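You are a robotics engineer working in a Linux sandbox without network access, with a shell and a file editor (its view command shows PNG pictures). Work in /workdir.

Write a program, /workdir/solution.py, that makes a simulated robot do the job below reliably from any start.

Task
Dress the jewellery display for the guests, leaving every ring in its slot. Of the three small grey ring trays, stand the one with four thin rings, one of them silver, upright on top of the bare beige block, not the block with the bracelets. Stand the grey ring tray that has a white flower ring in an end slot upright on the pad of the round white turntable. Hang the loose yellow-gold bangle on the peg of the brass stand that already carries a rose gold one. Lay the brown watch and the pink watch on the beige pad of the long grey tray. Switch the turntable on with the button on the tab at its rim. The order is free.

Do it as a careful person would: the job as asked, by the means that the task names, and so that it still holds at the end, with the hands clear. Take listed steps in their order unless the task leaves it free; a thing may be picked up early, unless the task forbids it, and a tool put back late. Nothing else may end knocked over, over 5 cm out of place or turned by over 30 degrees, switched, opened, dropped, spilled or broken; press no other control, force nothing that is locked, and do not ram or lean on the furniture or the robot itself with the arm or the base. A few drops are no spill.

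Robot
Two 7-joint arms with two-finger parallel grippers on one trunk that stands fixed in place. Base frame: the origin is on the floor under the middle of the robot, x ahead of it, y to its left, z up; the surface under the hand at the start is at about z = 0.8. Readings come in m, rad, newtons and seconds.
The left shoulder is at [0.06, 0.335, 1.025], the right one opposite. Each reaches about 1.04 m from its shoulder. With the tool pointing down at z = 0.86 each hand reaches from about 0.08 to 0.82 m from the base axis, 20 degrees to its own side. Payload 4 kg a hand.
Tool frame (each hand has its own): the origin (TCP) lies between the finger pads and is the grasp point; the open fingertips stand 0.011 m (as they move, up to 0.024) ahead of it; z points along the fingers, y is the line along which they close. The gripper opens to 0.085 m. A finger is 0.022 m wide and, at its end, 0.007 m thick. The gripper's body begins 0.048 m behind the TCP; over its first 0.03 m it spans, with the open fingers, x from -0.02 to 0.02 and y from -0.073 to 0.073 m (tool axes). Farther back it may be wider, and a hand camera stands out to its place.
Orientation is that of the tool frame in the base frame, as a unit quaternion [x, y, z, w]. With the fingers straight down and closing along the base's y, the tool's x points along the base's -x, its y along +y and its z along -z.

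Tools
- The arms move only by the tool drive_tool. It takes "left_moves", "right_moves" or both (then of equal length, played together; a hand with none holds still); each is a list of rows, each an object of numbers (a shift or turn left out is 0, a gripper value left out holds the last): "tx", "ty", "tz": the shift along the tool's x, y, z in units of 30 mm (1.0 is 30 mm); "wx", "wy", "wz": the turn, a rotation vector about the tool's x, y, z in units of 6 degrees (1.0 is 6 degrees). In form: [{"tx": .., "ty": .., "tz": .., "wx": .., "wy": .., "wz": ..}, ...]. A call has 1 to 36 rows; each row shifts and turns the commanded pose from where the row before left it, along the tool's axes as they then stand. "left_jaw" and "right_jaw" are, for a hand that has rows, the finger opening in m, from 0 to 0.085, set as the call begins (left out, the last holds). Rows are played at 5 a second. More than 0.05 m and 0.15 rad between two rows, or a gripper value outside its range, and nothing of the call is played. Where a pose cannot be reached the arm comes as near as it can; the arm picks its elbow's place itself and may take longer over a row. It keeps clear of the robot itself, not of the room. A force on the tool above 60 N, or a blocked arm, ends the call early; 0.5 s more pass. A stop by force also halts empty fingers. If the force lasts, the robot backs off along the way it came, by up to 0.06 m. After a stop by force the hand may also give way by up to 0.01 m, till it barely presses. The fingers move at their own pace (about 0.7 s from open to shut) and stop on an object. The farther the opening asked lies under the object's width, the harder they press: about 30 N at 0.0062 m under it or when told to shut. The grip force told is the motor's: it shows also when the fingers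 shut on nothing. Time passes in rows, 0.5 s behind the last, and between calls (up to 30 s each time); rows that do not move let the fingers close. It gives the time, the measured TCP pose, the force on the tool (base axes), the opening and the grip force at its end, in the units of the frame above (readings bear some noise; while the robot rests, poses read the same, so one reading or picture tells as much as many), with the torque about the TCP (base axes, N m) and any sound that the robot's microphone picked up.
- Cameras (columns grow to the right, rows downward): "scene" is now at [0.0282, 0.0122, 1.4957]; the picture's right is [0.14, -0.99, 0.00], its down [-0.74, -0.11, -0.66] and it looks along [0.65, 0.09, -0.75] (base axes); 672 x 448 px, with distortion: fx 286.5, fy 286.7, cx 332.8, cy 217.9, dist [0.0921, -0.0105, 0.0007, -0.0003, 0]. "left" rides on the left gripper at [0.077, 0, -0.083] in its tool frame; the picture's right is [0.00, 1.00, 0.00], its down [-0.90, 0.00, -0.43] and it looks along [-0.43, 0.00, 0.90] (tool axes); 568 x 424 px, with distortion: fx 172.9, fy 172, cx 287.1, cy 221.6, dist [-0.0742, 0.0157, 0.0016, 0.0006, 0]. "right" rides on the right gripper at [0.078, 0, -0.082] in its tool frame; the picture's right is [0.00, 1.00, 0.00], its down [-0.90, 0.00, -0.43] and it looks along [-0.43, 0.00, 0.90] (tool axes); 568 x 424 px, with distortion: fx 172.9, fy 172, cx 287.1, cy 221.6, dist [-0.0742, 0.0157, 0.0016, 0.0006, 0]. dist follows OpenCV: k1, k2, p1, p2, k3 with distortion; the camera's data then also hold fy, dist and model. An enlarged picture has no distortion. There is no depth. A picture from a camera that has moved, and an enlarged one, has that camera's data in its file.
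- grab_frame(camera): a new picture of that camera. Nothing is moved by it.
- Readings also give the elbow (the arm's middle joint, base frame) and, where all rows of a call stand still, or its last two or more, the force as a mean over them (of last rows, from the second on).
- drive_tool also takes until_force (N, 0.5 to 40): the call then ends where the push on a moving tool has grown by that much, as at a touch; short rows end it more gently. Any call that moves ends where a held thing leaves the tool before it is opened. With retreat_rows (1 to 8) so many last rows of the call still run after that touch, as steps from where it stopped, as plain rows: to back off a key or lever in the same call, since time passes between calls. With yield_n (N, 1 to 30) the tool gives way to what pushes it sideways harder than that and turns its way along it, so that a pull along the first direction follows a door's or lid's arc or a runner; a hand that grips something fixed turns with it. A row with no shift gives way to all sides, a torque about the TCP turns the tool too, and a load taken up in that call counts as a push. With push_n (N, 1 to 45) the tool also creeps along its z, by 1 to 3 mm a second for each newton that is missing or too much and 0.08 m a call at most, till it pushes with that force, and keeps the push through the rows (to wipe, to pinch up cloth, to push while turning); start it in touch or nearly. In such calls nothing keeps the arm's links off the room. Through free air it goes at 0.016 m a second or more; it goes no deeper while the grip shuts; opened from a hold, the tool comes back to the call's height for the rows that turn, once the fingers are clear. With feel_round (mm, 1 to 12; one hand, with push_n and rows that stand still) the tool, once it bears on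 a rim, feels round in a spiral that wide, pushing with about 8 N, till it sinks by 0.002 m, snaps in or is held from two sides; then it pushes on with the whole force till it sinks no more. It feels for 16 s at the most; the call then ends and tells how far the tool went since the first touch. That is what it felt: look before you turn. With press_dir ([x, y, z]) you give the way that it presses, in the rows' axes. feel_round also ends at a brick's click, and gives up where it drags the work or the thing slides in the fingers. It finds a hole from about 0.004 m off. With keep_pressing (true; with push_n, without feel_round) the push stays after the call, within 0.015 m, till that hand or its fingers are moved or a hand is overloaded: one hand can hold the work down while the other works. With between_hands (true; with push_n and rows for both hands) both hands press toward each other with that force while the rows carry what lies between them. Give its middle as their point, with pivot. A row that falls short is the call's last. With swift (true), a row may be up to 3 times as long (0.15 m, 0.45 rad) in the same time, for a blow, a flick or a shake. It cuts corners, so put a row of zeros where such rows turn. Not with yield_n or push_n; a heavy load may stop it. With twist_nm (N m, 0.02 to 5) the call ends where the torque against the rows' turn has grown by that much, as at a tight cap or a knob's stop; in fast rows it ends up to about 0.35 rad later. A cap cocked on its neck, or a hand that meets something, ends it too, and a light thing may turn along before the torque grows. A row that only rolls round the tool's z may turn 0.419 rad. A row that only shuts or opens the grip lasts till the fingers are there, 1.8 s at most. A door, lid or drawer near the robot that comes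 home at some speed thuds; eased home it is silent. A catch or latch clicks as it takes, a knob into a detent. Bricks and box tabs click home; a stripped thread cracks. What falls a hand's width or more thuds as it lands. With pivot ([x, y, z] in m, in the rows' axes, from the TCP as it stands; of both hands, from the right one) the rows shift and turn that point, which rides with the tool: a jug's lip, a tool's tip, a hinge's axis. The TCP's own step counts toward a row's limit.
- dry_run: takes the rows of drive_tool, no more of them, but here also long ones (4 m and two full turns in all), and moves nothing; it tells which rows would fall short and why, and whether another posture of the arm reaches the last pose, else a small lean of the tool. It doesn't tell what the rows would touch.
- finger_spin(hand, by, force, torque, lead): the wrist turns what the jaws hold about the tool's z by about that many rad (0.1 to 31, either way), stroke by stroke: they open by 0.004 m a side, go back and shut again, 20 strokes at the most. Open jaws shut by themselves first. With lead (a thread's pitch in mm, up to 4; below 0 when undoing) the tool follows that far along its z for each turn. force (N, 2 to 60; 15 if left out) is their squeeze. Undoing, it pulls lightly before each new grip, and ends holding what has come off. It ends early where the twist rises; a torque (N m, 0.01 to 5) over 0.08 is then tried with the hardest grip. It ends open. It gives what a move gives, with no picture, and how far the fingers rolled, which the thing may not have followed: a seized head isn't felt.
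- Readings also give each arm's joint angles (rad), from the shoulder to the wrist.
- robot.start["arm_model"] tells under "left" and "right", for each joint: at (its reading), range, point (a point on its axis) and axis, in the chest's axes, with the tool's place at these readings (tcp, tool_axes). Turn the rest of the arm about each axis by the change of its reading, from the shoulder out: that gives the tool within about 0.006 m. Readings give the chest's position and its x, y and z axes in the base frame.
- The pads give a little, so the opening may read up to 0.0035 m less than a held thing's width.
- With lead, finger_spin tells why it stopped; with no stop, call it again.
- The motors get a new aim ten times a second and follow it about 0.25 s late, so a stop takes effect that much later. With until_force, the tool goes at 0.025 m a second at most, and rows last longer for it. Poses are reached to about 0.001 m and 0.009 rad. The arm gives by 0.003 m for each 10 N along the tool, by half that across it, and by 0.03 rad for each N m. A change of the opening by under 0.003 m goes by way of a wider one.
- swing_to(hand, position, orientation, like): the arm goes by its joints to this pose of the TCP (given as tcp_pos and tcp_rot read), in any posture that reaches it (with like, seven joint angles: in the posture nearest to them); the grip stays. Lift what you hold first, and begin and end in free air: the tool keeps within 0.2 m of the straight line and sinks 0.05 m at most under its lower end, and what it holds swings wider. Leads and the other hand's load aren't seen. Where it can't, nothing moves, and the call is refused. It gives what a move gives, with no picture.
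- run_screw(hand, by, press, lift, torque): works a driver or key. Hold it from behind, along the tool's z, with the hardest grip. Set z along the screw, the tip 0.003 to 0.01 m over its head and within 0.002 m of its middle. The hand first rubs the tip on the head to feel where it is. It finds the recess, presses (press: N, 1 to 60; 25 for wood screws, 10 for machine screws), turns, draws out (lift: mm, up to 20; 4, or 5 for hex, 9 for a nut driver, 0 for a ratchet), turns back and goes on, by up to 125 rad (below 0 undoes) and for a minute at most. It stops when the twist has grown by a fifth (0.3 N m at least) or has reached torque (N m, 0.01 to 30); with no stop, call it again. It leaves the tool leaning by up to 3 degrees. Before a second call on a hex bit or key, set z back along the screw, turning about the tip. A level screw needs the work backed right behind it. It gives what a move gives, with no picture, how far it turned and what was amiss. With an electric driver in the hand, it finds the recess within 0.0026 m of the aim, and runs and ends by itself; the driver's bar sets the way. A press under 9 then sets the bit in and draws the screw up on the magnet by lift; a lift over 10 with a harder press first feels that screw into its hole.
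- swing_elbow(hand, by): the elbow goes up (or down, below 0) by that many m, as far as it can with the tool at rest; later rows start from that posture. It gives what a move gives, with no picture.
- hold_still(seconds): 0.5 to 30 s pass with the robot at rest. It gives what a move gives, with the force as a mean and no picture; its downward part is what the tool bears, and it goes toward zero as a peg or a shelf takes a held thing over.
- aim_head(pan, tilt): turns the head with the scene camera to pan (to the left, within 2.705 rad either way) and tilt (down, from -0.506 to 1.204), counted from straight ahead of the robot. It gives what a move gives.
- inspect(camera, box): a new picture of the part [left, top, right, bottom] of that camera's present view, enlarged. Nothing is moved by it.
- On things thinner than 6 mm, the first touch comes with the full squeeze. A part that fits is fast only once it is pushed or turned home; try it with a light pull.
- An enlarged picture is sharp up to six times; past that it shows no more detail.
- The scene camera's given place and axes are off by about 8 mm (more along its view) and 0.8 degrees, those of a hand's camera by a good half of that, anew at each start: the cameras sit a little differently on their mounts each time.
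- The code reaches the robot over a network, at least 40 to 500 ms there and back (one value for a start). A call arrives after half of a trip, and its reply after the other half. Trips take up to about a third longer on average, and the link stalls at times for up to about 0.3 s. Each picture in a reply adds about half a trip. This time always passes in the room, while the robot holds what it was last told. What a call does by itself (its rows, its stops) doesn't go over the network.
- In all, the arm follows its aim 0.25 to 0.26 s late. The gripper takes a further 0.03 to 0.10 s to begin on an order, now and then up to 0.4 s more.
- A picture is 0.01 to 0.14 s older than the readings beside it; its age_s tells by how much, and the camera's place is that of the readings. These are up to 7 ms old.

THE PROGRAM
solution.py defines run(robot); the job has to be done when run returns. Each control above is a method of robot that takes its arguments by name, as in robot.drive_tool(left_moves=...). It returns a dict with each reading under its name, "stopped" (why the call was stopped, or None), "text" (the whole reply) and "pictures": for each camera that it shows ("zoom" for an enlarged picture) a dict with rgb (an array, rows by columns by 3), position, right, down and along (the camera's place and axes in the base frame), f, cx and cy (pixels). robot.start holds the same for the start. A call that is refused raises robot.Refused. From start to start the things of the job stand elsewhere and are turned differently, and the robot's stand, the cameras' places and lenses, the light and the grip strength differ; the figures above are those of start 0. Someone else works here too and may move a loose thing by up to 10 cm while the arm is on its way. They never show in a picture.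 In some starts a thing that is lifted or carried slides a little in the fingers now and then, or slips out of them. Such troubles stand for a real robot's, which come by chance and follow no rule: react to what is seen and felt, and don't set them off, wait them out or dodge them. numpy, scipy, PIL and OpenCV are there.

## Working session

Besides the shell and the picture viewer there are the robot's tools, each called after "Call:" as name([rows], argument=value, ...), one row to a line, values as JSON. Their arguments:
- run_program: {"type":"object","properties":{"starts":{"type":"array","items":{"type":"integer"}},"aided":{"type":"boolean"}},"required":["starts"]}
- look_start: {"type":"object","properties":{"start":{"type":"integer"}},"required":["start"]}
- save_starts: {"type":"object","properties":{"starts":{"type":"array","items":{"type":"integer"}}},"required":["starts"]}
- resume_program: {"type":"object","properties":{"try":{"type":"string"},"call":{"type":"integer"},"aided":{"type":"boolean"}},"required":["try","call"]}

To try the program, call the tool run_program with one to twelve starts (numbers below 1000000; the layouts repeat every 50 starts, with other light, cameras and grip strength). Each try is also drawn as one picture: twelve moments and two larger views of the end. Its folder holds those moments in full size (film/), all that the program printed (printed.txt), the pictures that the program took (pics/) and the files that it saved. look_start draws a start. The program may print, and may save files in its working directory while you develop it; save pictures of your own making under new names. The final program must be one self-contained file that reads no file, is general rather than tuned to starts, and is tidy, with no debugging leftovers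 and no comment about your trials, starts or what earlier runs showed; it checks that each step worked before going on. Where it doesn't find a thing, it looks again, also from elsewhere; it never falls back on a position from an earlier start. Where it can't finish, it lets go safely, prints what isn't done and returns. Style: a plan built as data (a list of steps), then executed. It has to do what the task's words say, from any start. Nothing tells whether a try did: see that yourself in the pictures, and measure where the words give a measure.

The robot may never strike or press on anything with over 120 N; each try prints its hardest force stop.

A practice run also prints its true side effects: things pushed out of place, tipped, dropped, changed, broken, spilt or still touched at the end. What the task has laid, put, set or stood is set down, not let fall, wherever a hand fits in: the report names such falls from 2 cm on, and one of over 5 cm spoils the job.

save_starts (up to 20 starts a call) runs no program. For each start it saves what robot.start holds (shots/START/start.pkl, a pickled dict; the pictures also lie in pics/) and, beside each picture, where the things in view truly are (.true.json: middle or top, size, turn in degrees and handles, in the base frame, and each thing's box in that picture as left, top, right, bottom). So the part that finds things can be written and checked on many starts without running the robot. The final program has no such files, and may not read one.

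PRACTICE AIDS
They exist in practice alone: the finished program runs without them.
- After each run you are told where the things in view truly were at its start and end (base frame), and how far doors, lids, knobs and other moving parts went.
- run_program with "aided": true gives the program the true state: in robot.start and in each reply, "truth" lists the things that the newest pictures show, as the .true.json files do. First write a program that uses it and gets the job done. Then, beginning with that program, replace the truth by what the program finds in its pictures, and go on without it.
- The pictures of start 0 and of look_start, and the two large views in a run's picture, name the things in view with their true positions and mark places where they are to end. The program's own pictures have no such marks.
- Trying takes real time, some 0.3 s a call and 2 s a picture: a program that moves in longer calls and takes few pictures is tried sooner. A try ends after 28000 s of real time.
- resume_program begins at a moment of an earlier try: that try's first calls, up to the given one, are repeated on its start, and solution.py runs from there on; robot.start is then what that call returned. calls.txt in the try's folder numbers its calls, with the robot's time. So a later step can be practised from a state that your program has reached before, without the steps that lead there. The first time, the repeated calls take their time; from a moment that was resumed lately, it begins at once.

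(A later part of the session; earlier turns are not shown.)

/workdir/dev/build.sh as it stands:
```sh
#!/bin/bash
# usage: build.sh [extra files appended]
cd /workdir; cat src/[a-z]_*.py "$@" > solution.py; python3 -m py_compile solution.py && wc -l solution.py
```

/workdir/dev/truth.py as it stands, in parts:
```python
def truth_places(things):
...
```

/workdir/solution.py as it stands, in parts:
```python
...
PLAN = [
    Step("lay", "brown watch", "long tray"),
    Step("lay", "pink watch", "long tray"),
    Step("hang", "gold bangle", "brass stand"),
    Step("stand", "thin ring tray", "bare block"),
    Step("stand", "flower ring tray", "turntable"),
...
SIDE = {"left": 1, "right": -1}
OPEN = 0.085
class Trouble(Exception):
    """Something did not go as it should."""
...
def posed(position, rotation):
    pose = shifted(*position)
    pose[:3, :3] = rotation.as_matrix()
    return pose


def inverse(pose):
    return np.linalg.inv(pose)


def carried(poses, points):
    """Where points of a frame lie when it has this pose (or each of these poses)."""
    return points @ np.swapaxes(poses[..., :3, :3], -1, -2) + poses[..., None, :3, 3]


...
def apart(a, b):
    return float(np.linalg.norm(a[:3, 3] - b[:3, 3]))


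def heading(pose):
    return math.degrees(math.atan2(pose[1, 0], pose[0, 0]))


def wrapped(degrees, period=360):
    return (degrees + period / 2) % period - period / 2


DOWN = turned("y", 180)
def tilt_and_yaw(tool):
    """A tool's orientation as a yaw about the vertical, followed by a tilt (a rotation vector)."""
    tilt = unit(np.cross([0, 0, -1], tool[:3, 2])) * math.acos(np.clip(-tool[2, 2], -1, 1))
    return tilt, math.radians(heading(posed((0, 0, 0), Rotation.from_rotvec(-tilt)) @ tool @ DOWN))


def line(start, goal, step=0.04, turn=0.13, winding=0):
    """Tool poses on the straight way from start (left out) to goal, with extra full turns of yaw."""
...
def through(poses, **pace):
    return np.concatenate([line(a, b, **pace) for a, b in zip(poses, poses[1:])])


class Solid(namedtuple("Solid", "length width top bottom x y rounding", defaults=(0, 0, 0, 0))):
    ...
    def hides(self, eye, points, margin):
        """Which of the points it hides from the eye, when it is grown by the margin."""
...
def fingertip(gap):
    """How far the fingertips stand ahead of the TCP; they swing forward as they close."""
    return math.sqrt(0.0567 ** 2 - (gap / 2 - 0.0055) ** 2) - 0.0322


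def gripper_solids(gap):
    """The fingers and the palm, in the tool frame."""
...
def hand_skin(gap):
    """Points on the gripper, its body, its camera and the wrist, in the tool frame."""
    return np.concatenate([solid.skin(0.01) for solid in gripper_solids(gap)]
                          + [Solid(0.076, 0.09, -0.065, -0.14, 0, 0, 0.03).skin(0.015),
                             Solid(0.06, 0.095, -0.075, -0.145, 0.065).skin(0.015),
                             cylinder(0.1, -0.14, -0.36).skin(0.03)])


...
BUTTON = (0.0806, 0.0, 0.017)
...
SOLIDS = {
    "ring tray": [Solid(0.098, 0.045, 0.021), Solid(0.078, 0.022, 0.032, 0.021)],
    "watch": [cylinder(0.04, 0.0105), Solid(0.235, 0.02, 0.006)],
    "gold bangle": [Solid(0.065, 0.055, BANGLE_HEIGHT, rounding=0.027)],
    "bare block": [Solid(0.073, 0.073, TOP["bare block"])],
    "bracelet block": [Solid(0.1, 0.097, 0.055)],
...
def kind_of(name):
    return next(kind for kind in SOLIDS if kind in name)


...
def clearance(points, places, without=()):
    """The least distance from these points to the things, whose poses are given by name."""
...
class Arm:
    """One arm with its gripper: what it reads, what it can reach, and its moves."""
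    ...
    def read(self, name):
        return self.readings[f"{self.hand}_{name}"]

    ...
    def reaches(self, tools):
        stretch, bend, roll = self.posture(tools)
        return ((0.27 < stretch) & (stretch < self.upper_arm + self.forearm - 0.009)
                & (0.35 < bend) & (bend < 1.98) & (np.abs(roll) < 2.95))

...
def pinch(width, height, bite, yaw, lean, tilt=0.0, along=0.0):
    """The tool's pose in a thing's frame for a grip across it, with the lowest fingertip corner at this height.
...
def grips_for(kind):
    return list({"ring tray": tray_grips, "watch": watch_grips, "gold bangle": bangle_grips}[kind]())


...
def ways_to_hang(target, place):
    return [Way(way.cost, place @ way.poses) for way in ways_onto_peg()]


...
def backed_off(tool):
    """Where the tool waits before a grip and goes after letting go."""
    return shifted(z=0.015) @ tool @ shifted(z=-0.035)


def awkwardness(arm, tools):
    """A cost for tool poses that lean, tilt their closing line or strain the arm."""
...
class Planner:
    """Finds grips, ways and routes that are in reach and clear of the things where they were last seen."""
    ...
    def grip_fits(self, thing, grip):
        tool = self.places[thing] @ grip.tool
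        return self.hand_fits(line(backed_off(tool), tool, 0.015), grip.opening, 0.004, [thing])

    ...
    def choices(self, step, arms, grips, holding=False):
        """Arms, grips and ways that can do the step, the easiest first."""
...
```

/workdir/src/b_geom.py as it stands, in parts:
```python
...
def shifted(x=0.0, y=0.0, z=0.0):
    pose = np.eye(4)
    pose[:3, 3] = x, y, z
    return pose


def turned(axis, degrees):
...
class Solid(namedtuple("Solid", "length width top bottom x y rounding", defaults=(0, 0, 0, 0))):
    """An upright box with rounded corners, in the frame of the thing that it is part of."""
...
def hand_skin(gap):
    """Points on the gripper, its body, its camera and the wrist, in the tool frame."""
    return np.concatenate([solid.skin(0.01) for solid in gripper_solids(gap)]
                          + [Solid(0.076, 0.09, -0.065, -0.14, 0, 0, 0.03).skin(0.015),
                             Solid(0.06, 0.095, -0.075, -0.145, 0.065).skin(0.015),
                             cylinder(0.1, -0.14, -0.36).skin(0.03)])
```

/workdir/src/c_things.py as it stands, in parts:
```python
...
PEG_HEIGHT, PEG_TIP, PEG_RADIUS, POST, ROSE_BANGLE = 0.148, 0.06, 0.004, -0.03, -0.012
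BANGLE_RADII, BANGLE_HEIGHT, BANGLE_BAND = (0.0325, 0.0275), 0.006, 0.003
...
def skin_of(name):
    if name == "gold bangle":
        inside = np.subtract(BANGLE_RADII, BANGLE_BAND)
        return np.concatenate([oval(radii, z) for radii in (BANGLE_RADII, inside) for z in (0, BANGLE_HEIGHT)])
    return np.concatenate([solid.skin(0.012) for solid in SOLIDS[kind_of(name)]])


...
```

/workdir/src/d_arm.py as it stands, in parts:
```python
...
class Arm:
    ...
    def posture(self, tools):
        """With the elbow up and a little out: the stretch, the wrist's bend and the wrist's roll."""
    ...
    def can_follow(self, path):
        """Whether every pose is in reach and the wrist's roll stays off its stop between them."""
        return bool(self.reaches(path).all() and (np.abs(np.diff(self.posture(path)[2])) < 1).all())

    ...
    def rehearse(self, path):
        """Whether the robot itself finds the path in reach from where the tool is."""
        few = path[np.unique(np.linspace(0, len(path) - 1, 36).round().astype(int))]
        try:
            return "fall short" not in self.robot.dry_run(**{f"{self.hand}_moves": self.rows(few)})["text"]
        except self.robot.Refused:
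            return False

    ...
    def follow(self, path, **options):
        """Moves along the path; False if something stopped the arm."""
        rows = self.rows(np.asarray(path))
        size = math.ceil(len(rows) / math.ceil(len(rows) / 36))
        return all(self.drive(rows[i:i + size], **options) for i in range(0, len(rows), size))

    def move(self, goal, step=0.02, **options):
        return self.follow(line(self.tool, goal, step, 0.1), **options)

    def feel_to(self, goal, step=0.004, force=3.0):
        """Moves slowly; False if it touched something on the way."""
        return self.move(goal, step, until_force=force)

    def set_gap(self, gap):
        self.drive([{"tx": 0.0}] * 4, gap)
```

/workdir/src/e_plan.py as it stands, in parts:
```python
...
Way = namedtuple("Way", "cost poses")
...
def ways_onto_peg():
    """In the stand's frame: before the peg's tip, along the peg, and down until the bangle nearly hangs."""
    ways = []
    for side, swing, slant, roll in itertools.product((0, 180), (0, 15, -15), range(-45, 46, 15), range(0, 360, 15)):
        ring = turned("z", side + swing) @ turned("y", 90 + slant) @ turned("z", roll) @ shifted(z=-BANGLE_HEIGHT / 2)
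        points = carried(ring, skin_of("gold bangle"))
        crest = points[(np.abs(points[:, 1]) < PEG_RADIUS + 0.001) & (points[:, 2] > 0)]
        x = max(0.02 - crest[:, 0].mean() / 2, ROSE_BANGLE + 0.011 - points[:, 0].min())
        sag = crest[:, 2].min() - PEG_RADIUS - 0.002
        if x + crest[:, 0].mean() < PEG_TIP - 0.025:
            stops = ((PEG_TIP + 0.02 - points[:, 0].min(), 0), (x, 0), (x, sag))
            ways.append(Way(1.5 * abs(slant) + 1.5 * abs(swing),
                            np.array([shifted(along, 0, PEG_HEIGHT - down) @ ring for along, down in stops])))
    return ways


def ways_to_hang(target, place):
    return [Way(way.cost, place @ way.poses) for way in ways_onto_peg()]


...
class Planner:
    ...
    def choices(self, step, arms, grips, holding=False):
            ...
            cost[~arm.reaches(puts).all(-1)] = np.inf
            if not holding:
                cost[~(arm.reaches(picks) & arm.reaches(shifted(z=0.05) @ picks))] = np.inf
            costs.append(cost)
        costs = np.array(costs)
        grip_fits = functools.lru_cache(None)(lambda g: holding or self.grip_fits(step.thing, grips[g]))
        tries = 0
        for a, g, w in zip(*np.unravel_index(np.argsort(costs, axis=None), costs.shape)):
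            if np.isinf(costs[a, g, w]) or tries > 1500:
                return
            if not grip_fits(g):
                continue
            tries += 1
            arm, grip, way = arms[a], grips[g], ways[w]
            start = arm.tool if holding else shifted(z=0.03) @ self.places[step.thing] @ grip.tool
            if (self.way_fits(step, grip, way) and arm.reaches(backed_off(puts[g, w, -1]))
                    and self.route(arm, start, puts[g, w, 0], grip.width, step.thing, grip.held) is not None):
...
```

```bash
cd /workdir; cat > dev/t2.py <<'E'
import sys,pickle,json,types,time; sys.path.insert(0,'/workdir')
exec(open('/workdir/solution.py').read()); exec(open('/workdir/dev/truth.py').read())
s=2
st=pickle.load(open(f'/workdir/shots/{s}/start.pkl','rb'))
things=sum((json.load(open(f'/workdir/shots/{s}/pics/000_{c}.true.json'))['things'] for c in ('scene','left','right')),[])
P=truth_places(things); rb=types.SimpleNamespace(start=st); arm=Arm(rb,dict(st),'right'); pl=Planner(P)
ways=ways_to_hang(0,P['brass stand']); print(len(ways))
inc=lambda t: math.degrees(math.acos(min(1,-t[2,2])))
for lean in (60,50,40,30,20,0):
    g=pinch(0.055,0.0008,0.0015,0,lean); res=[]
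    for w in ways:
        tools=w.poses@g
        if not arm.reaches(tools).all() or inc(tools[0])>95: continue
        c1=clearance(carried(through(tools,step=0.015),hand_skin(0.055)),P,['gold bangle'])
        c2=clearance(carried(line(backed_off(tools[-1]),tools[-1],0.015),hand_skin(0.062)),P,['gold bangle'])
        res.append((round(min(c1,c2),4),round(c1,4),w.cost,round(inc(tools[0])),round(math.degrees(math.asin(tools[0][2,1]))),np.round(tools[0][:3,2],1).tolist(), round(float((inverse(P['brass stand'])@w.poses[-1])[0,3]),3)))
    res.sort(reverse=True); print(lean,len(res)); [print('  ',r) for r in res[:4]]
E
python3 dev/t2.py
```

```text
864
60 76
   (np.float64(-0.001), np.float64(-0.001), 22.5, 53, 29, [0.5, 0.6, -0.6], 0.027)
   (np.float64(-0.001), np.float64(-0.001), 22.5, 53, -29, [0.8, -0.2, -0.6], 0.027)
   (np.float64(-0.001), np.float64(-0.001), 0.0, 41, -30, [0.6, -0.2, -0.7], 0.023)
   (np.float64(-0.0014), np.float64(-0.0012), 0.0, 52, -45, [0.7, -0.4, -0.6], 0.023)
50 93
   (np.float64(-0.0006), np.float64(-0.0006), 22.5, 67, -60, [0.7, -0.6, -0.4], 0.023)
   (np.float64(-0.0018), np.float64(-0.0018), 0.0, 48, 30, [0.5, 0.6, -0.7], 0.023)
   (np.float64(-0.0018), np.float64(-0.0018), 0.0, 48, -30, [0.7, -0.2, -0.7], 0.023)
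   (np.float64(-0.0021), np.float64(-0.002), 22.5, 79, -75, [0.7, -0.7, -0.2], 0.023)
40 101
   (np.float64(-0.0), np.float64(-0.0), 45.0, 43, -29, [0.6, -0.3, -0.7], 0.019)
   (np.float64(-0.002), np.float64(-0.002), 0.0, 52, -15, [0.8, 0.1, -0.6], 0.023)
   (np.float64(-0.0021), np.float64(-0.0008), 45.0, 37, -14, [0.6, -0.1, -0.8], 0.019)
   (np.float64(-0.0023), np.float64(-0.0023), 45.0, 50, -43, [0.7, -0.4, -0.6], 0.019)
30 119
   (np.float64(-0.0018), np.float64(-0.0016), 45.0, 46, 14, [0.5, 0.5, -0.7], 0.019)
   (np.float64(-0.0018), np.float64(-0.0016), 45.0, 46, -14, [0.7, -0.1, -0.7], 0.019)
   (np.float64(-0.0019), np.float64(-0.0014), 45.0, 56, -43, [0.8, -0.3, -0.6], 0.019)
   (np.float64(-0.0024), np.float64(-0.0012), 22.5, 69, 45, [0.5, 0.8, -0.4], 0.023)
20 132
   (np.float64(-0.0015), np.float64(-0.0015), 67.5, 43, -26, [0.7, -0.1, -0.7], 0.022)
   (np.float64(-0.0016), np.float64(-0.0012), 67.5, 41, 13, [0.5, 0.4, -0.8], 0.022)
   (np.float64(-0.0016), np.float64(-0.0012), 67.5, 41, -13, [0.7, -0.0, -0.8], 0.022)
   (np.float64(-0.0019), np.float64(-0.0019), 45.0, 56, 14, [0.6, 0.5, -0.6], 0.019)
0 154
   (np.float64(-0.0017), np.float64(-0.0011), 67.5, 60, 13, [0.9, 0.1, -0.5], 0.022)
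   (np.float64(-0.0017), np.float64(-0.0011), 67.5, 60, -13, [0.9, 0.1, -0.5], 0.022)
   (np.float64(-0.0026), np.float64(-0.0026), 67.5, 60, 0, [0.9, 0.1, -0.5], 0.021)
   (np.float64(-0.0026), np.float64(-0.0026), 67.5, 60, 0, [0.9, 0.1, -0.5], 0.021)
```

```bash
cd /workdir; python3 - <<'E'
s=open('src/e_plan.py').read()
a=s.index("    for side, swing, slant, roll in"); b=s.index("def ways_to_hang")
s=s[:a]+'''    for side, swing, slant, roll in itertools.product((0, 180), (0, 15, -15), range(-40, 41, 10), np.arange(0, 360, 22.5)):
        ring = turned("z", side + swing) @ turned("y", 90 + slant) @ turned("z", roll) @ shifted(z=-BANGLE_HEIGHT / 2)
        points = carried(ring, skin_of("gold bangle"))
        crest = points[(np.abs(points[:, 1]) < PEG_RADIUS + 0.001) & (points[:, 2] > 0)]
        x = max(0.023 - crest[:, 0].mean() / 2, ROSE_BANGLE + 0.011 - points[:, 0].min())
        sag = crest[:, 2].min() - PEG_RADIUS - 0.002
        for short in (0, 0.005, 0.01) if x + crest[:, 0].mean() < PEG_TIP - 0.024 else ():
            stops = ((PEG_TIP + 0.012 - points[:, 0].min(), 0), (x, 0), (x, sag - short))
            ways.append(Way(1.5 * abs(slant) + 1.5 * abs(swing) + 6000 * short,
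                            np.array([shifted(along, 0, PEG_HEIGHT - down) @ ring for along, down in stops])))
    return ways


'''+s[b:]
s=s.replace("tries > 1500","tries > 3000")
open('src/e_plan.py','w').write(s)
s=open('src/b_geom.py').read()
s=s.replace("Solid(0.076, 0.09, -0.065,","Solid(0.076, 0.09, -0.078,")
open('src/b_geom.py','w').write(s)
E
dev/build.sh; python3 dev/test_plan.py $(seq 0 18)| cut -d'|' -f3
```

```text
495 solution.py
 gold : r g2 w15 pick lean 40 tilt 0 put lean 40 tilt 0 st 0.49 5s 
 gold : r g2 w15 pick lean 40 tilt 0 put lean 40 tilt 0 st 0.66 3s 
 gold : r g17 w98 pick lean 40 tilt 0 put lean 44 tilt -22 st 0.60 5s 
 gold : r g2 w15 pick lean 40 tilt 0 put lean 44 tilt 22 st 0.68 4s 
 gold : r g2 w15 pick lean 40 tilt 0 put lean 40 tilt 0 st 0.36 3s 
 gold : r g2 w60 pick lean 40 tilt 0 put lean 10 tilt 0 st 0.57 5s 
 gold : r g2 w30 pick lean 40 tilt 0 put lean 30 tilt 0 st 0.56 5s 
 gold : r g2 w15 pick lean 40 tilt 0 put lean 40 tilt 0 st 0.44 3s 
 gold : r g2 w30 pick lean 40 tilt 0 put lean 30 tilt 0 st 0.61 4s 
 gold : r g2 w15 pick lean 40 tilt 0 put lean 40 tilt 0 st 0.31 3s 
 gold : r g17 w15 pick lean 40 tilt 0 put lean 40 tilt 0 st 0.56 4s 
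 gold : r g2 w45 pick lean 40 tilt 0 put lean 20 tilt 0 st 0.62 5s 
 gold : r g12 w15 pick lean 30 tilt 0 put lean 50 tilt 0 st 0.56 5s 
 gold : r g2 w15 pick lean 40 tilt 0 put lean 40 tilt 0 st 0.36 5s 
 gold : r g2 w15 pick lean 40 tilt 0 put lean 40 tilt 0 st 0.60 6s 
 gold : r g2 w60 pick lean 40 tilt 0 put lean 10 tilt 0 st 0.32 3s 
 gold : r g2 w15 pick lean 40 tilt 0 put lean 40 tilt 0 st 0.31 5s 
 gold : r g2 w15 pick lean 40 tilt 0 put lean 40 tilt 0 st 0.52 5s 
 gold : r g17 w60 pick lean 40 tilt 0 put lean 10 tilt 0 st 0.49 4s 
```

```bash
cd /workdir; cat > src/f_view.py <<'E'
# ---------------------------------------------------------------------------------- pictures

class View:
    """A picture and its camera; the mount corrects the camera's pose as it was told."""

    def __init__(self, picture, mount):
        self.rgb = picture["rgb"]
        self.size = np.array(self.rgb.shape[1::-1])
        self.focal = np.array([picture["f"], picture.get("fy", picture["f"])])
        self.centre = np.array([picture["cx"], picture["cy"]])
        self.distortion = picture.get("dist", np.zeros(5))
        axes = np.array([picture["right"], picture["down"], picture["along"]]).T
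        self.told = posed(picture["position"], Rotation.from_matrix(axes))
        self.pose = self.told @ mount

    def pixels(self, points, pose=None):
        """Where points appear; far outside the picture if they lie behind or beside the camera."""
        local = carried(inverse(self.pose if pose is None else pose), points)
        depth = np.maximum(local[..., 2], 1e-3)
        x, y = np.clip(local[..., 0] / depth, -3, 3), np.clip(local[..., 1] / depth, -3, 3)
        k1, k2, p1, p2, k3 = self.distortion
        square = np.minimum(x * x + y * y, 5.0)
        radial = 1 + square * (k1 + square * (k2 + square * k3))
        bent = np.stack([x * radial + 2 * p1 * x * y + p2 * (square + 2 * x * x),
                         y * radial + 2 * p2 * x * y + p1 * (square + 2 * y * y)], -1)
        return np.where(local[..., 2:] > 1e-3, bent * self.focal + self.centre, -1e4)

    def covers(self, pixels, border=2):
        return ((pixels >= border) & (pixels <= self.size - 1 - border)).all(-1)


def unhidden(eye, points, screens, margin=0.0015):
    """Which points no screen hides from the eye; a screen is a pose and the solids in its frame."""
    free = np.ones(len(points), bool)
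    for pose, solids in screens:
        local_eye, local = carried(inverse(pose), eye[None])[0], carried(inverse(pose), points)
        for solid in solids:
            free &= ~solid.hides(local_eye, local, margin)
    return free


class Cameras:
    """Takes pictures, and knows what a hand's camera would see from a pose."""

    def __init__(self, robot, arms):
        self.robot, self.arms = robot, {arm.hand: arm for arm in arms}
        self.mounts = {name: np.eye(4) for name in robot.start["pictures"]}
        self.wide = {name: View(picture, np.eye(4)) for name, picture in robot.start["pictures"].items()}
        self.on_tool = {arm.hand: inverse(arm.tool) @ self.wide[arm.hand].told for arm in arms}

    def pose(self, camera, tool=None):
        if camera == "scene":
            return self.wide[camera].told @ self.mounts[camera]
        return (self.arms[camera].tool if tool is None else tool) @ self.on_tool[camera] @ self.mounts[camera]

    def take(self, camera):
        self.wide[camera] = View(self.robot.grab_frame(camera=camera)["pictures"][camera], self.mounts[camera])
        return self.wide[camera]

    def zoom(self, camera, points):
        """An enlarged picture that holds the points, as far as the camera's view does."""
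        wide = self.wide[camera]
        pixels = np.clip(wide.pixels(points, self.pose(camera)), 0, wide.size)
        half = wide.size / 2 * np.clip((np.ptp(pixels, axis=0) / wide.size).max(), 1 / 6, 0.9)
        middle = np.clip((pixels.min(0) + pixels.max(0)) / 2, half, wide.size - half)
        box = [int(edge) for edge in (*(middle - half), *(middle + half))]
        return View(self.robot.inspect(camera=camera, box=box)["pictures"]["zoom"], self.mounts[camera])

    def in_sight(self, camera, tool, points, screens):
        pose = self.pose(camera, tool)
        wide = self.wide[camera]
        return wide.covers(wide.pixels(points, pose), 30) & unhidden(pose[:3, 3], points, screens)


E
cat > src/k_job.py <<'E'
# ----------------------------------------------------------------------------------- the job

Load = namedtuple("Load", "thing grip")


def hand_screens(tool, gap, load=None):
    screens = [(tool, gripper_solids(gap))]
    if load and load.thing != "gold bangle":
        screens.append((tool @ inverse(load.grip.held), SOLIDS[kind_of(load.thing)]))
    return screens


class Job:
    """Carries out the steps of the plan, looking before and after each."""

    def __init__(self, robot):
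        self.robot = robot
        self.readings = dict(robot.start)
        self.arms = [Arm(robot, self.readings, hand) for hand in SIDE]
        self.cameras = Cameras(robot, self.arms)
        self.places = {}
        self.planner = Planner(self.places)
        self.eyes = Eyes(self.cameras, self.places)
        self.loads = {}

    # ---- moving about

    def route(self, arm, goal):
        load = self.loads.get(arm)
        carry = (load.thing, load.grip.held) if load else ()
        path = self.planner.route(arm, arm.tool, goal, arm.gap, *carry)
        return path if path is not None and arm.rehearse(path) else None

    def travel(self, arm, goals):
        """Goes to the first of the goals that has a clear route."""
        for other in self.arms:
            if other is not arm:
                self.park(other)
        for goal in goals:
            path = self.route(arm, goal)
            if path is not None:
                if not arm.follow(path) or apart(arm.tool, goal) > 0.01:
                    raise Trouble(f"the {arm.hand} arm was stopped on its way")
                return
        raise Trouble(f"the {arm.hand} arm has no clear route")

    def park(self, arm):
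        """Takes the hand to its side, out of the head camera's view of the table."""
        rest = shifted(0.33, 0.58 * arm.side, 1.13) @ turned("z", 180) @ DOWN
        if apart(arm.tool, rest) < 0.02:
            return
        path = self.route(arm, rest)
        if path is None or not arm.follow(path):
            arm.escape(rest)

    def vantages(self, arm, near, name):
        """Tool poses about this one from which the hand's camera sees most of the thing."""
        points = carried(self.places[name], skin_of(name))
        level = turned("z", math.degrees(tilt_and_yaw(near)[1]))[:3, :3]
        scored = []
        for offset in itertools.product((0, 0.04, 0.08, -0.04), (0, 0.05, -0.05), (0.02, 0.05, 0.09)):
            tool = shifted(*level @ offset) @ near
            if arm.reaches(tool):
                seen = self.cameras.in_sight(arm.hand, tool, points, hand_screens(tool, arm.gap, self.loads.get(arm)))
                scored.append((1.5 * np.linalg.norm(offset) - seen.mean(), len(scored), tool))
        return [tool for *_, tool in sorted(scored)[:12]]

    # ---- looking

    def prepare(self):
        views = []
        for arm in self.arms:
            arm.follow(line(arm.tool, shifted(z=max(0, 1.07 - arm.tool[2, 3])) @ arm.tool), gap=OPEN)
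            for x, y, yaw, lean in ((0.47, 0.26, 40, 0), (0.45, 0.3, 120, 25), (0.47, 0.36, 200, 25), (0.4, 0.38, 270, 0)):
                arm.follow(line(arm.tool, shifted(x, y * arm.side, 1.07) @ turned("z", yaw * arm.side) @ DOWN @ turned("y", lean)))
                views.append((arm.hand, self.cameras.take(arm.hand), hand_screens(arm.tool, arm.gap)))
            self.park(arm)
        self.readings.update(self.robot.aim_head(pan=0.0, tilt=0.92))
        self.cameras.take("scene")
        self.eyes.calibrate(views)
        self.survey()

    def survey(self):
        for arm in self.arms:
            self.park(arm)
        self.eyes.survey()

    def look_at(self, arm, name):
        """Finds a thing from close by. Tells whether it is still about where it was last seen."""
        before = self.places[name]
        if not self.eyes.find(arm.hand, name, hand_screens(arm.tool, arm.gap, self.loads.get(arm))):
            raise Trouble(f"the {name} is not where it was last seen")
        points = skin_of(name)
        return np.abs(carried(before, points) - carried(self.places[name], points)).max() < 0.012

    def look_in_hand(self, arm):
        """Checks that the load is still held, and notes how it sits in the fingers."""
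        thing, grip = self.loads[arm]
        if arm.gap < grip.width - 0.005:
            del self.loads[arm]
            raise Trouble(f"the {thing} has slipped out of the fingers")
        pose = self.eyes.find_held(arm.hand, thing, arm.tool @ inverse(grip.held), hand_screens(arm.tool, arm.gap))
        if pose is not None:
            self.loads[arm] = Load(thing, grip._replace(held=inverse(pose) @ arm.tool))

    # ---- carrying

    def choose(self, step, arm=None):
        """The easiest way to do the step, with this arm's load if one is given."""
        arms, grips = ([arm], [self.loads[arm].grip]) if arm else (self.arms, grips_for(kind_of(step.thing)))
        for choice in self.planner.choices(step, arms, grips, holding=bool(arm)):
            return choice
        raise Trouble(f"no way in reach to {step.action} the {step.thing}")

    def pick_up(self, step):
        thing = step.thing
        for _ in range(4):
            arm, grip, _ = self.choose(step)
            self.travel(arm, self.vantages(arm, backed_off(self.places[thing] @ grip.tool), thing))
            if self.look_at(arm, thing) and self.planner.grip_fits(thing, grip):
                break
        else:
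            raise Trouble(f"the {thing} does not keep its place")
        tool = self.places[thing] @ grip.tool
        arm.set_gap(grip.opening)
        self.approach(arm, backed_off(tool))
        if not (arm.feel_to(shifted(z=0.004) @ tool) and arm.settle(tool)):
            raise Trouble(f"the fingers touched something at the {thing}")
        arm.set_gap(grip.width - 0.009)
        if not -0.004 < arm.gap - grip.width < 0.005:
            raise Trouble(f"the fingers did not close on the {thing}")
        self.loads[arm] = Load(thing, grip)
        arm.move(shifted(z=0.03) @ arm.tool, 0.006)
        self.look_in_hand(arm)
        return arm

    def approach(self, arm, goal):
        """A short move straight to a pose close by, or by a route if something is in the way."""
        path = line(arm.tool, goal, 0.015, 0.1)
        load = self.loads.get(arm)
        skin = hand_skin(round(arm.gap, 3))
        if load:
            skin = np.concatenate([skin, carried(inverse(load.grip.held), skin_of(load.thing))])
        if not (arm.can_follow(path) and len(path) < 14
                and clearance(carried(path, skin), self.places, [load.thing] if load else []) > 0.005):
            self.travel(arm, [goal])
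        elif not arm.follow(path):
            raise Trouble(f"the {arm.hand} arm was stopped on its way")

    def put_down(self, step, arm):
        for _ in range(4):
            _, grip, way = self.choose(step, arm)
            self.travel(arm, self.vantages(arm, way.poses[0] @ grip.held, step.target))
            self.look_in_hand(arm)
            if self.look_at(arm, step.target):
                break
        else:
            raise Trouble(f"the {step.target} does not keep its place")
        _, grip, way = self.choose(step, arm)
        self.approach(arm, way.poses[0] @ grip.held)
        self.look_in_hand(arm)
        _, grip, way = self.choose(step, arm)
        first, second, last = way.poses @ grip.held
        self.approach(arm, first)
        if not arm.feel_to(second):
            raise Trouble(f"the {step.thing} touched something before the {step.target}")
        arm.settle(last)
        self.let_go(arm)

    def let_go(self, arm):
        thing, grip = self.loads.pop(arm)
        self.places[thing] = arm.tool @ inverse(grip.held)
        arm.set_gap(arm.gap + 0.008)
        arm.move(backed_off(arm.tool), 0.006)
        arm.set_gap(OPEN)

    def transfer(self, step):
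        arm = self.pick_up(step)
        self.put_down(step, arm)
        self.travel(arm, self.vantages(arm, arm.tool, step.thing))
        self.eyes.find(arm.hand, step.thing, hand_screens(arm.tool, arm.gap))

    def switch_on(self, step):
        def over_button(flip):
            return (self.places[step.thing] @ shifted(*BUTTON) @ shifted(0.004, 0, fingertip(0))
                    @ turned("z", 90 + flip) @ DOWN)

        arm, flip = min(itertools.product(self.arms, (0, 180)), key=lambda pair: awkwardness(pair[0], over_button(pair[1])))
        self.travel(arm, self.vantages(arm, shifted(z=0.06) @ over_button(flip), step.thing))
        self.look_at(arm, step.thing)
        arm.set_gap(0)
        self.approach(arm, shifted(z=0.05) @ over_button(flip))
        arm.feel_to(shifted(z=0.005) @ over_button(flip))
        arm.feel_to(shifted(z=-0.008) @ over_button(flip), 0.0007, 5.0)
        arm.move(shifted(z=0.06) @ arm.tool, 0.008)
        arm.set_gap(OPEN)

    def carry_out(self, step):
        if step.action == "switch on":
            self.switch_on(step)
        else:
            self.transfer(step)


def run(robot):
    job = Job(robot)
    job.prepare()
    for step in PLAN:
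        for attempt in range(2):
            try:
                job.carry_out(step)
                break
            except Trouble as trouble:
                print(trouble)
                for arm in job.arms:
                    if arm in job.loads:
                        return
                    if arm.gap < 0.08:
                        arm.set_gap(arm.gap + 0.012)
                        arm.move(backed_off(arm.tool), 0.006)
                        arm.set_gap(OPEN)
                job.survey()
    job.survey()
E
python3 - <<'E'
s=open('/workdir/src/d_arm.py').read()
s=s.replace('''    def set_gap(self, gap):''','''    def settle(self, goal):
        """Creeps to a pose close by and takes out what error is left; False if it touched something."""
        free = self.feel_to(goal, 0.0012, 2.0)
        if free and apart(self.tool, goal) > 0.0009:
            free = self.feel_to(goal, 0.0007, 2.0)
        return free

    def escape(self, goal):
        """Goes by the joints to a high pose, when no straight route leads there."""
        self.move(shifted(z=max(0.0, 1.03 - self.tool[2, 3])) @ self.tool)
        self.readings.update(self.robot.swing_to(hand=self.hand, position=goal[:3, 3].tolist(),
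                                                 orientation=Rotation.from_matrix(goal[:3, :3]).as_quat().tolist()))

    def set_gap(self, gap):''')
open('/workdir/src/d_arm.py','w').write(s)
E
cat > dev/log.py <<'E'


# ===== dev logging =====
import pickle, time as _time
LOG = []; TRUTH = {}; _T0 = _time.time()
class Spy:
    def __init__(s, r):
        s._r = r; s.start = r.start; s.Refused = r.Refused; s.last = dict(r.start); s.see(r.start); s.pic = None
    def see(s, rep):
        for t in rep.get('truth') or []:
            o = TRUTH.get(t['name'])
            if o and rep.get('pictures') and s.last.get('time') is not None:
                a, b = (np.array(x.get('centre') or x.get('top')) for x in (o, t))
                if np.linalg.norm(a - b) > 0.004 and abs(a[2] - b[2]) < 0.003 and a[2] < 0.86 and 'ring' != t['name'][-4:] and 'chain' not in t['name']: print('   TRUTH moved', t['name'], a, b, 't', s.last['time'])
            TRUTH[t['name']] = t
    def __getattr__(s, name):
        def call(**k):
            rep = getattr(s._r, name)(**k)
            if 'time' in rep: s.last.update({a: b for a, b in rep.items() if a not in ('pictures', 'truth')})
            if rep.get('pictures'):
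                s.see(rep); p = dict(next(iter(rep['pictures'].values())))
                p['rgb'] = cv2.imencode('.png', p['rgb'])[1]
                LOG.append(dict(kind='pic', camera=k.get('camera'), pic=p, truth=rep.get('truth'), all=dict(TRUTH), state={a: b for a, b in s.last.items() if 'tcp' in a or 'gap' in a or a == 'time'}))
            if name == 'drive_tool' and rep['stopped']:
                h = 'left' if 'left_moves' in k else 'right'
                print('   stop', h, rep['time'], rep[h + '_tcp_pos'], rep[h + '_force'], rep[h + '_finger_gap'], rep['stopped'][:110])
            if name == 'dry_run' and 'fall short' in rep['text']: print('   dry', rep['text'][:200])
            if name == 'swing_to': print('   swing', rep['stopped'])
            return rep
        return call
def _wrap(cls, name, say):
    f = getattr(cls, name)
    def g(self, *a, **k):
        n = len(LOG); r = f(self, *a, **k); say(self, r, n, *a, **k); return r
    setattr(cls, name, g)
def _inc(t): return round(math.degrees(math.acos(min(1, -t[2, 2]))))
_last = [None]
def _choice(self, c, n, step, arm=None):
    t = c.way.poses[-1] @ c.grip.held; key = (step, c.arm.hand, round(c.grip.cost), round(c.way.cost))
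    if key != _last[0]: print(f"choose {step.thing} {c.arm.hand} g{c.grip.cost:.0f} w{c.way.cost:.0f} picklean {_inc(c.grip.tool)} putlean {_inc(t)} t {self.readings['time']} real {_time.time()-_T0:.0f}")
    _last[0] = key
_wrap(Job, 'choose', _choice)
_wrap(Job, 'pick_up', lambda self, arm, n, step: print('  picked', arm.gap, arm.read('grasp_force'), 'q', arm.read('joint angles'), 'model', np.round(arm.posture(arm.tool), 2)))
for _n in ('find', 'find_held', 'survey', 'calibrate'):
    def _note(self, r, n, *a, _n=_n, **k):
        LOG.append(dict(kind=_n, first=n, args=[x for x in a if isinstance(x, (str, np.ndarray))], result=r, places=dict(self.places), mounts=dict(self.cameras.mounts)))
    _wrap(Eyes, _n, _note)
_run = run
def run(robot):
    try: _run(Spy(robot))
    finally:
        pickle.dump(dict(log=LOG, start={k: v for k, v in robot.start.items()}), open('log.pkl', 'wb')); print('real', round(_time.time() - _T0))
E
cat > dev/stub.py <<'E'


class Eyes:
    def __init__(s, cameras, places): s.cameras, s.places = cameras, places
    def calibrate(s, views): pass
    def true(s): return truth_places(list(TRUTH.values()))
    def survey(s):
        for x, y in itertools.product(((0.17, 0.52), (0.5, 0.98)), ((0.62, 0.17), (0.23, -0.23), (-0.17, -0.62))):
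            s.cameras.zoom('scene', np.array([[a, b, z] for a in x for b in y for z in (0.8, 0.86)]))
        s.places.update(s.true())
        if not hasattr(s, 'sorted'):
            s.sorted = True
            for n in ('thin', 'flower', 'third'):
                s.cameras.zoom('scene', s.around(n + ' ring tray', s.places[n + ' ring tray'], 0.01))
            print('missing', [n for n in ('brass stand', 'plinth', 'bracelet block', 'third ring tray', 'green ring tray', 'pink ring tray') if n not in s.places])
    def around(s, name, pose, m):
        p = carried(pose, skin_of(name)); return np.concatenate([p + d for d in m * np.array([[1, 1, 0], [1, -1, 0], [-1, 1, 0], [-1, -1, 0]])])
    def find(s, hand, name, screens):
        s.cameras.zoom(hand, s.around(name, s.places[name], 0.02))
        t = s.true()[name]
        if apart(t, s.places[name]) > 0.02: s.cameras.take(hand); t = s.true()[name]
        print('  find', name, np.round(t[:3, 3], 3), 'off', np.round(t[:3, 3] - s.places[name][:3, 3], 4), [v.get('tilt') for k, v in TRUTH.items() if name in truth_places([v])])
        if t[2, 3] < 0.9: s.places[name] = t
        return True
    def find_held(s, hand, name, pose, screens):
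        s.cameras.zoom(hand, s.around(name, pose, 0.008))
        v = [v for k, v in TRUTH.items() if name in truth_places([v])][0]
        c = carried(pose, np.array([[0, 0, {'ring tray': 0.0105, 'watch': 0.005, 'gold bangle': 0.003}[kind_of(name)]]]))[0]
        d = np.array(v['centre']) - c
        print('  held', name, 'off', np.round(d, 4), 'tilt', v['tilt'], 'want', round(math.degrees(math.acos(min(1, pose[2, 2])))), 'dyaw', round(wrapped(v['yaw'] - heading(pose), 90)))
        return shifted(*d) @ pose
E
cat > dev/build.sh <<'E'
#!/bin/bash
# usage: build.sh [aided|log]   (no arg: the clean program)
cd /workdir
case "$1" in
 aided) cat src/[a-f]_*.py dev/truth.py dev/stub.py src/k_*.py dev/log.py $2 > solution.py;;
 log) cat src/[a-z]_*.py dev/truth.py dev/log.py $2 > solution.py;;
 *) cat src/[a-z]_*.py > solution.py;;
esac
python3 -m py_compile solution.py && wc -l solution.py
E
dev/build.sh aided
```

```text
912 solution.py
```

Call:
run_program(starts=[0,4], aided=true)

```text
start 0: the program crashed; ended at 39 s after 32 calls; force stops 0; side effects: none; picture: runs/005_start0/film.png
truly, at the start (base frame, m): knot ring tray middle [0.451, 0.199, 0.811], turned 175.0 degrees; small block top top [0.4, 0.066, 0.852], turned -46.0 degrees; shell ring tray middle [0.654, 0.074, 0.811], turned -33.0 degrees; turntable pad top [0.368, -0.12, 0.834], turned -97.0 degrees; gold bangle middle [0.42, -0.394, 0.803], turned 136.0 degrees; bangle stand peg top [0.41, -0.259, 0.952], turned 179.0 degrees; brown watch middle [0.453, 0.369, 0.805], turned 152.0 degrees; watch tray pad top [0.813, 0.274, 0.832], turned -90.0 degrees; pink watch middle [0.255, 0.23, 0.805], turned 92.0 degrees; turntable switch middle [0.288, -0.111, 0.816],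 slid to -0.0 (shut 0.0, open 0.002); round rose gold bangle middle [0.41, -0.289, 0.922], turned 179.0 degrees; turntable plate middle [0.368, -0.12, 0.831], turned to 0.0 degrees (shut 0.0, open 360.0); brass bangle stand middle [0.41, -0.272, 0.877], turned 179.0 degrees; display turntable middle [0.356, -0.119, 0.813], turned -97.0 degrees; small display block middle [0.4, 0.066, 0.826], turned -48.0 degrees; bracelet display block middle [0.618, 0.218, 0.827], turned -90.0 degrees
truly, at the end (base frame, m): knot ring tray middle [0.451, 0.199, 0.811], turned 175.0 degrees; small block top top [0.4, 0.066, 0.852], turned -46.0 degrees; shell ring tray middle [0.654, 0.074, 0.811], turned -33.0 degrees; turntable pad top [0.368, -0.12, 0.834], turned -97.0 degrees; gold bangle middle [0.42, -0.394, 0.803], turned 136.0 degrees; bangle stand peg top [0.41, -0.259, 0.952], turned 179.0 degrees; brown watch middle [0.453, 0.369, 0.805], turned 152.0 degrees; watch tray pad top [0.813, 0.274, 0.832], turned -90.0 degrees; pink watch middle [0.255, 0.23, 0.805], turned 92.0 degrees; turntable switch middle [0.288, -0.111, 0.816], slid to -0.0 (shut 0.0, open 0.002); round rose gold bangle middle [0.41, -0.289, 0.922], turned 179.0 degrees; terminal clear key middle [0.501, -0.726, 0.827], slid to -0.0 (shut 0.0, open 0.002); terminal seven key middle [0.522, -0.726, 0.827], slid to -0.0 (shut 0.0, open 0.002); terminal zero key middle [0.501, -0.75, 0.827], slid to -0.0 (shut 0.0, open 0.002); pink gift card middle [0.53, -0.635, 0.8], turned -2.0 degrees; terminal eight key middle [0.522, -0.75, 0.827], slid to -0.0 (shut 0.0, open 0.002)
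truly, parts that move: turntable switch slides from 0 (shut) to 2 (open) mm: -0 at the start, -0 to -0 on the way, -0 at the end; turntable plate turns from 0 (shut) to 360 (open) degrees: 0 at the start, 0 to 0 on the way, 0 at the end; cleaning drawer slides from 0 (shut) to 280 (open) mm: 0 at the start, 0 to 0 on the way, 0 at the end; pink ring box lid turns from 0 (shut) to 100 (open) degrees: -0 at the start, -0 to -0 on the way, -0 at the end; terminal clear key slides from 0 (shut) to 2 (open) mm: -0 at the start, -0 to -0 on the way, -0 at the end; terminal seven key slides from 0 (shut) to 2 (open) mm: -0 at the start, -0 to -0 on the way, -0 at the end; terminal zero key slides from 0 (shut) to 2 (open) mm: -0 at the start, -0 to -0 on the way, -0 at the end; terminal eight key slides from 0 (shut) to 2 (open) mm: -0 at the start, -0 to -0 on the way, -0 at the end
real 77
Traceback (most recent call last):
  File "solution.py", line 910, in run
    try: _run(Spy(robot))
         ~~~~^^^^^^^^^^^^
  File "solution.py", line 844, in run
    job.prepare()
    ~~~~~~~~~~~^^
  File "solution.py", line 718, in prepare
    self.survey()
    ~~~~~~~~~~~^^
  File "solution.py", line 723, in survey
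    self.eyes.survey()
    ~~~~~~~~~~~~~~~~^^
  File "solution.py", line 894, in g
    n = len(LOG); r = f(self, *a, **k); say(self, r, n, *a, **k); return r
                      ~^^^^^^^^^^^^^^^
  File "solution.py", line 620, in survey
    s.cameras.zoom('scene', s.around(n + ' ring tray', s.places[n + ' ring tray'], 0.01))
                                                       ~~~~~~~~^^^^^^^^^^^^^^^^^^
KeyError: 'third ring tray'

start 4: the program ran to its end; ended at 369 s after 182 calls; force stops 0; side effects: none; picture: runs/005_start4/film.png
truly, at the start (base frame, m): knot ring tray middle [0.733, -0.055, 0.811], turned 66.0 degrees; small block top top [0.37, 0.029, 0.852], turned -11.0 degrees; shell ring tray middle [0.619, 0.015, 0.811], turned 154.0 degrees; turntable pad top [0.399, -0.199, 0.834], turned -19.0 degrees; gold bangle middle [0.272, -0.409, 0.803], turned 98.0 degrees; bangle stand peg top [0.514, -0.431, 0.952], turned -141.0 degrees; brown watch middle [0.463, 0.385, 0.805], turned 177.0 degrees; watch tray pad top [0.813, 0.224, 0.832], turned -90.0 degrees; pink watch middle [0.281, 0.206, 0.805], turned 96.0 degrees; turntable switch middle [0.373, -0.276, 0.816], slid to -0.0 (shut 0.0, open 0.002); small display block middle [0.37, 0.029, 0.826], turned -13.0 degrees; bracelet display block middle [0.618, 0.168, 0.827], turned -90.0 degrees; turntable plate middle [0.399, -0.199, 0.831], turned to 0.0 degrees (shut 0.0, open 360.0); display turntable middle [0.395, -0.211, 0.813], turned -19.0 degrees; wreath ring tray middle [0.545, -0.075, 0.811], turned -91.0 degrees; round rose gold bangle middle [0.533, -0.454, 0.922], turned -141.0 degrees
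truly, at the end (base frame, m): knot ring tray middle [0.37, 0.03, 0.863], turned 124.0 degrees; small block top top [0.37, 0.029, 0.852], turned -11.0 degrees; shell ring tray middle [0.399, -0.2, 0.845], turned -122.0 degrees; turntable pad top [0.399, -0.199, 0.834], turned 58.0 degrees; gold bangle middle [0.511, -0.429, 0.923], turned 154.0 degrees; bangle stand peg top [0.514, -0.431, 0.952], turned -141.0 degrees; brown watch middle [0.833, 0.223, 0.837], turned -90.0 degrees; watch tray pad top [0.813, 0.224, 0.832], turned -90.0 degrees; pink watch middle [0.777, 0.222, 0.837], turned 89.0 degrees; turntable switch middle [0.373, -0.276, 0.816], slid to -0.0 (shut 0.0, open 0.002); round rose gold bangle middle [0.533, -0.454, 0.922], turned -141.0 degrees; brass bangle stand middle [0.522, -0.44, 0.878], turned -141.0 degrees; guarantee card middle [0.55, -0.602, 0.8], turned -90.0 degrees; green ring dish middle [0.55, 0.64, 0.809], turned -90.0 degrees; scale tare key middle [0.498, 0.764, 0.819], slid to -0.0 (shut 0.0, open 0.002); pink gift card middle [0.53, -0.685, 0.8], turned -2.0 degrees
truly, parts that move: turntable switch slides from 0 (shut) to 2 (open) mm: -0 at the start, -0 to 1 on the way, -0 at the end; turntable plate turns from 0 (shut) to 360 (open) degrees: 0 at the start, 0 to 163.2 on the way, 163.2 at the end; cleaning drawer slides from 0 (shut) to 280 (open) mm: 0 at the start, 0 to 0 on the way, 0 at the end; pink ring box lid turns from 0 (shut) to 100 (open) degrees: -0 at the start, -0 to -0 on the way, -0 at the end; packing drawer slides from 0 (shut) to 280 (open) mm: 0 at the start, 0 to 0 on the way, 0 at the end; scale tare key slides from 0 (shut) to 2 (open) mm: -0 at the start, -0 to -0 on the way, -0 at the end; terminal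 clear key slides from 0 (shut) to 2 (open) mm: -0 at the start, -0 to -0 on the way, -0 at the end
 dyaw 0
  find long tray [0.813 0.224 0.8  ] off [ 0.     0.    -0.001] [None]
choose pink watch left g2 w476 picklean 0 putlean 8 t 137.0 real 239
  held pink watch off [-0.0006  0.0007  0.0009] tilt 9 want 8 dyaw 0
  find pink watch [0.777 0.222 0.831] off [-0.0015 -0.0019 -0.005 ] [1]
choose gold bangle right g2 w15 picklean 40 putlean 40 t 158.3 real 272
  find gold bangle [ 0.272 -0.409  0.8  ] off [0. 0. 0.] [0]
  held gold bangle off [ 0.0004  0.0018 -0.0011] tilt 1 want 0 dyaw 1
  picked 0.0538 22.2 q [-1.211, 0.651, -0.468, 2.093, -0.171, 1.016, 2.587] model [0.37 1.   2.2 ]
  held gold bangle off [-0.0001 -0.0008  0.0005] tilt 80 want 80 dyaw 9
  find brass stand [ 0.525 -0.445  0.8  ] off [0. 0. 0.] [None]
  held gold bangle off [-0.0002  0.0009 -0.0001] tilt 80 want 80 dyaw 9
  find gold bangle [ 0.511 -0.429  0.92 ] off [-0.0002 -0.0006 -0.0054] [86]
choose thin ring tray right g8 w0 picklean 10 putlean 10 t 231.9 real 394
  find thin ring tray [ 0.733 -0.055  0.801] off [0. 0. 0.] [0]
  held thin ring tray off [ 0.0006 -0.0005 -0.0001] tilt 0 want 0 dyaw 0
  picked 0.0441 28.0 q [0.374, 1.134, -0.291, 0.599, 0.412, 1.33, -0.983] model [ 0.71  1.41 -1.07]
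  held thin ring tray off [-0.0005 -0.0003  0.0004] tilt 0 want 0 dyaw 0
  find bare block [0.37  0.029 0.8  ] off [0. 0. 0.] [None]
  held thin ring tray off [0.0004 0.     0.0001] tilt 0 want 0 dyaw 0
  find thin ring tray [0.37  0.03  0.852] off [-0.0004  0.0007 -0.0002] [0]
choose flower ring tray right g2 w0 picklean 0 putlean 0 t 284.7 real 502
  find flower ring tray [0.619 0.015 0.801] off [0. 0. 0.] [0]
  held flower ring tray off [-0.0004 -0.0011 -0.0007] tilt 0 want 0 dyaw 0
  picked 0.0443 28.6 q [0.339, 1.082, -0.665, 0.834, 0.595, 1.367, 0.295] model [0.67 1.39 0.29]
  held flower ring tray off [ 0.0003  0.0004 -0.0002] tilt 0 want 0 dyaw 0
  find turntable [ 0.399 -0.199  0.8  ] off [0. 0. 0.] [None]
  held flower ring tray off [-0.0007  0.0001  0.0007] tilt 0 want 0 dyaw 0
   stop right 323.9 [0.3988, -0.1982, 0.8608] [0.1, -0.8, -0.1] 0.0443 stopped in row 10 (right hand): the force on the tool changed by as much as was asked; the commanded pose now 
  find flower ring tray [ 0.398 -0.199  0.834] off [-0.0002 -0.0002 -0.0002] [0]
  find turntable [ 0.399 -0.199  0.8  ] off [0. 0. 0.] [None]
   stop right 351.6 [0.3729, -0.2783, 0.8399] [-0.4, -0.4, 1.4] 0.0 stopped in row 14 (right hand): the force on the tool changed by as much as was asked; the commanded pose now 
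real 680
```

```bash
cd /workdir; head -22 runs/005_start4/printed.txt | cut -c1-200; ls -la runs/005_start4; du -sh runs; df -h /workdir | tail -1
```

```text
missing ['green ring tray', 'pink ring tray']
choose brown watch left g56 w20 picklean 30 putlean 30 t 47.7 real 95
  find brown watch [0.463 0.385 0.8  ] off [0. 0. 0.] [1]
  held brown watch off [-0.0001 -0.0001  0.0006] tilt 1 want 1 dyaw 0
  picked 0.0396 28.8 q [-0.225, 0.833, -0.037, 1.37, -0.061, 1.464, -0.143] model [ 0.57  1.52 -0.57]
  held brown watch off [-0.0006  0.0002  0.0005] tilt 1 want 0 dyaw 0
  find long tray [0.813 0.224 0.801] off [0. 0. 0.] [None]
  held brown watch off [-0.      0.0001 -0.0002] tilt 1 want 0 dyaw 0
  find brown watch [0.834 0.223 0.832] off [ 0.0009  0.0001 -0.0006] [1]
choose pink watch left g2 w476 picklean 0 putlean 8 t 104.8 real 191
  find pink watch [0.281 0.206 0.8  ] off [0. 0. 0.] [1]
  held pink watch off [0.0008 0.0006 0.0002] tilt 1 want 0 dyaw 0
  picked 0.0398 29.0 q [0.091, 0.269, -0.494, 2.37, 0.244, 0.546, 0.686] model [ 0.29  0.79 -0.  ]
choose pink watch left g2 w448 picklean 0 putlean 4 t 129.6 real 225
  held pink watch off [-0.0004 -0.0004 -0.0004] tilt 5 want 4 dyaw 0
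  find long tray [0.813 0.224 0.8  ] off [ 0.     0.    -0.001] [None]
choose pink watch left g2 w476 picklean 0 putlean 8 t 137.0 real 239
  held pink watch off [-0.0006  0.0007  0.0009] tilt 9 want 8 dyaw 0
  find pink watch [0.777 0.222 0.831] off [-0.0015 -0.0019 -0.005 ] [1]
choose gold bangle right g2 w15 picklean 40 putlean 40 t 158.3 real 272
  find gold bangle [ 0.272 -0.409  0.8  ] off [0. 0. 0.] [0]
  held gold bangle off [ 0.0004  0.0018 -0.0011] tilt 1 want 0 dyaw 1
total 21520
drwxr-xr-x 4 agent agent     4096 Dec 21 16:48 .
drwxr-xr-x 7 agent agent     4096 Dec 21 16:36 ..
-rw-r--r-- 1 agent agent     3818 Jan  1  1970 calls.txt
drwxr-xr-x 2 agent agent     4096 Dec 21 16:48 film
-rw-r--r-- 1 agent agent  1453220 Jan  1  1970 film.png
-rw-r--r-- 1 agent agent 20509313 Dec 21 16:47 log.pkl
drwxr-xr-x 2 agent agent     4096 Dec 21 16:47 pics
-rw-r--r-- 1 agent agent     3539 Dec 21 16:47 printed.txt
-rw-r--r-- 1 agent agent    43909 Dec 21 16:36 solution.py
87M	runs
/dev/vda        252G  1.5G   80G   2% /
```

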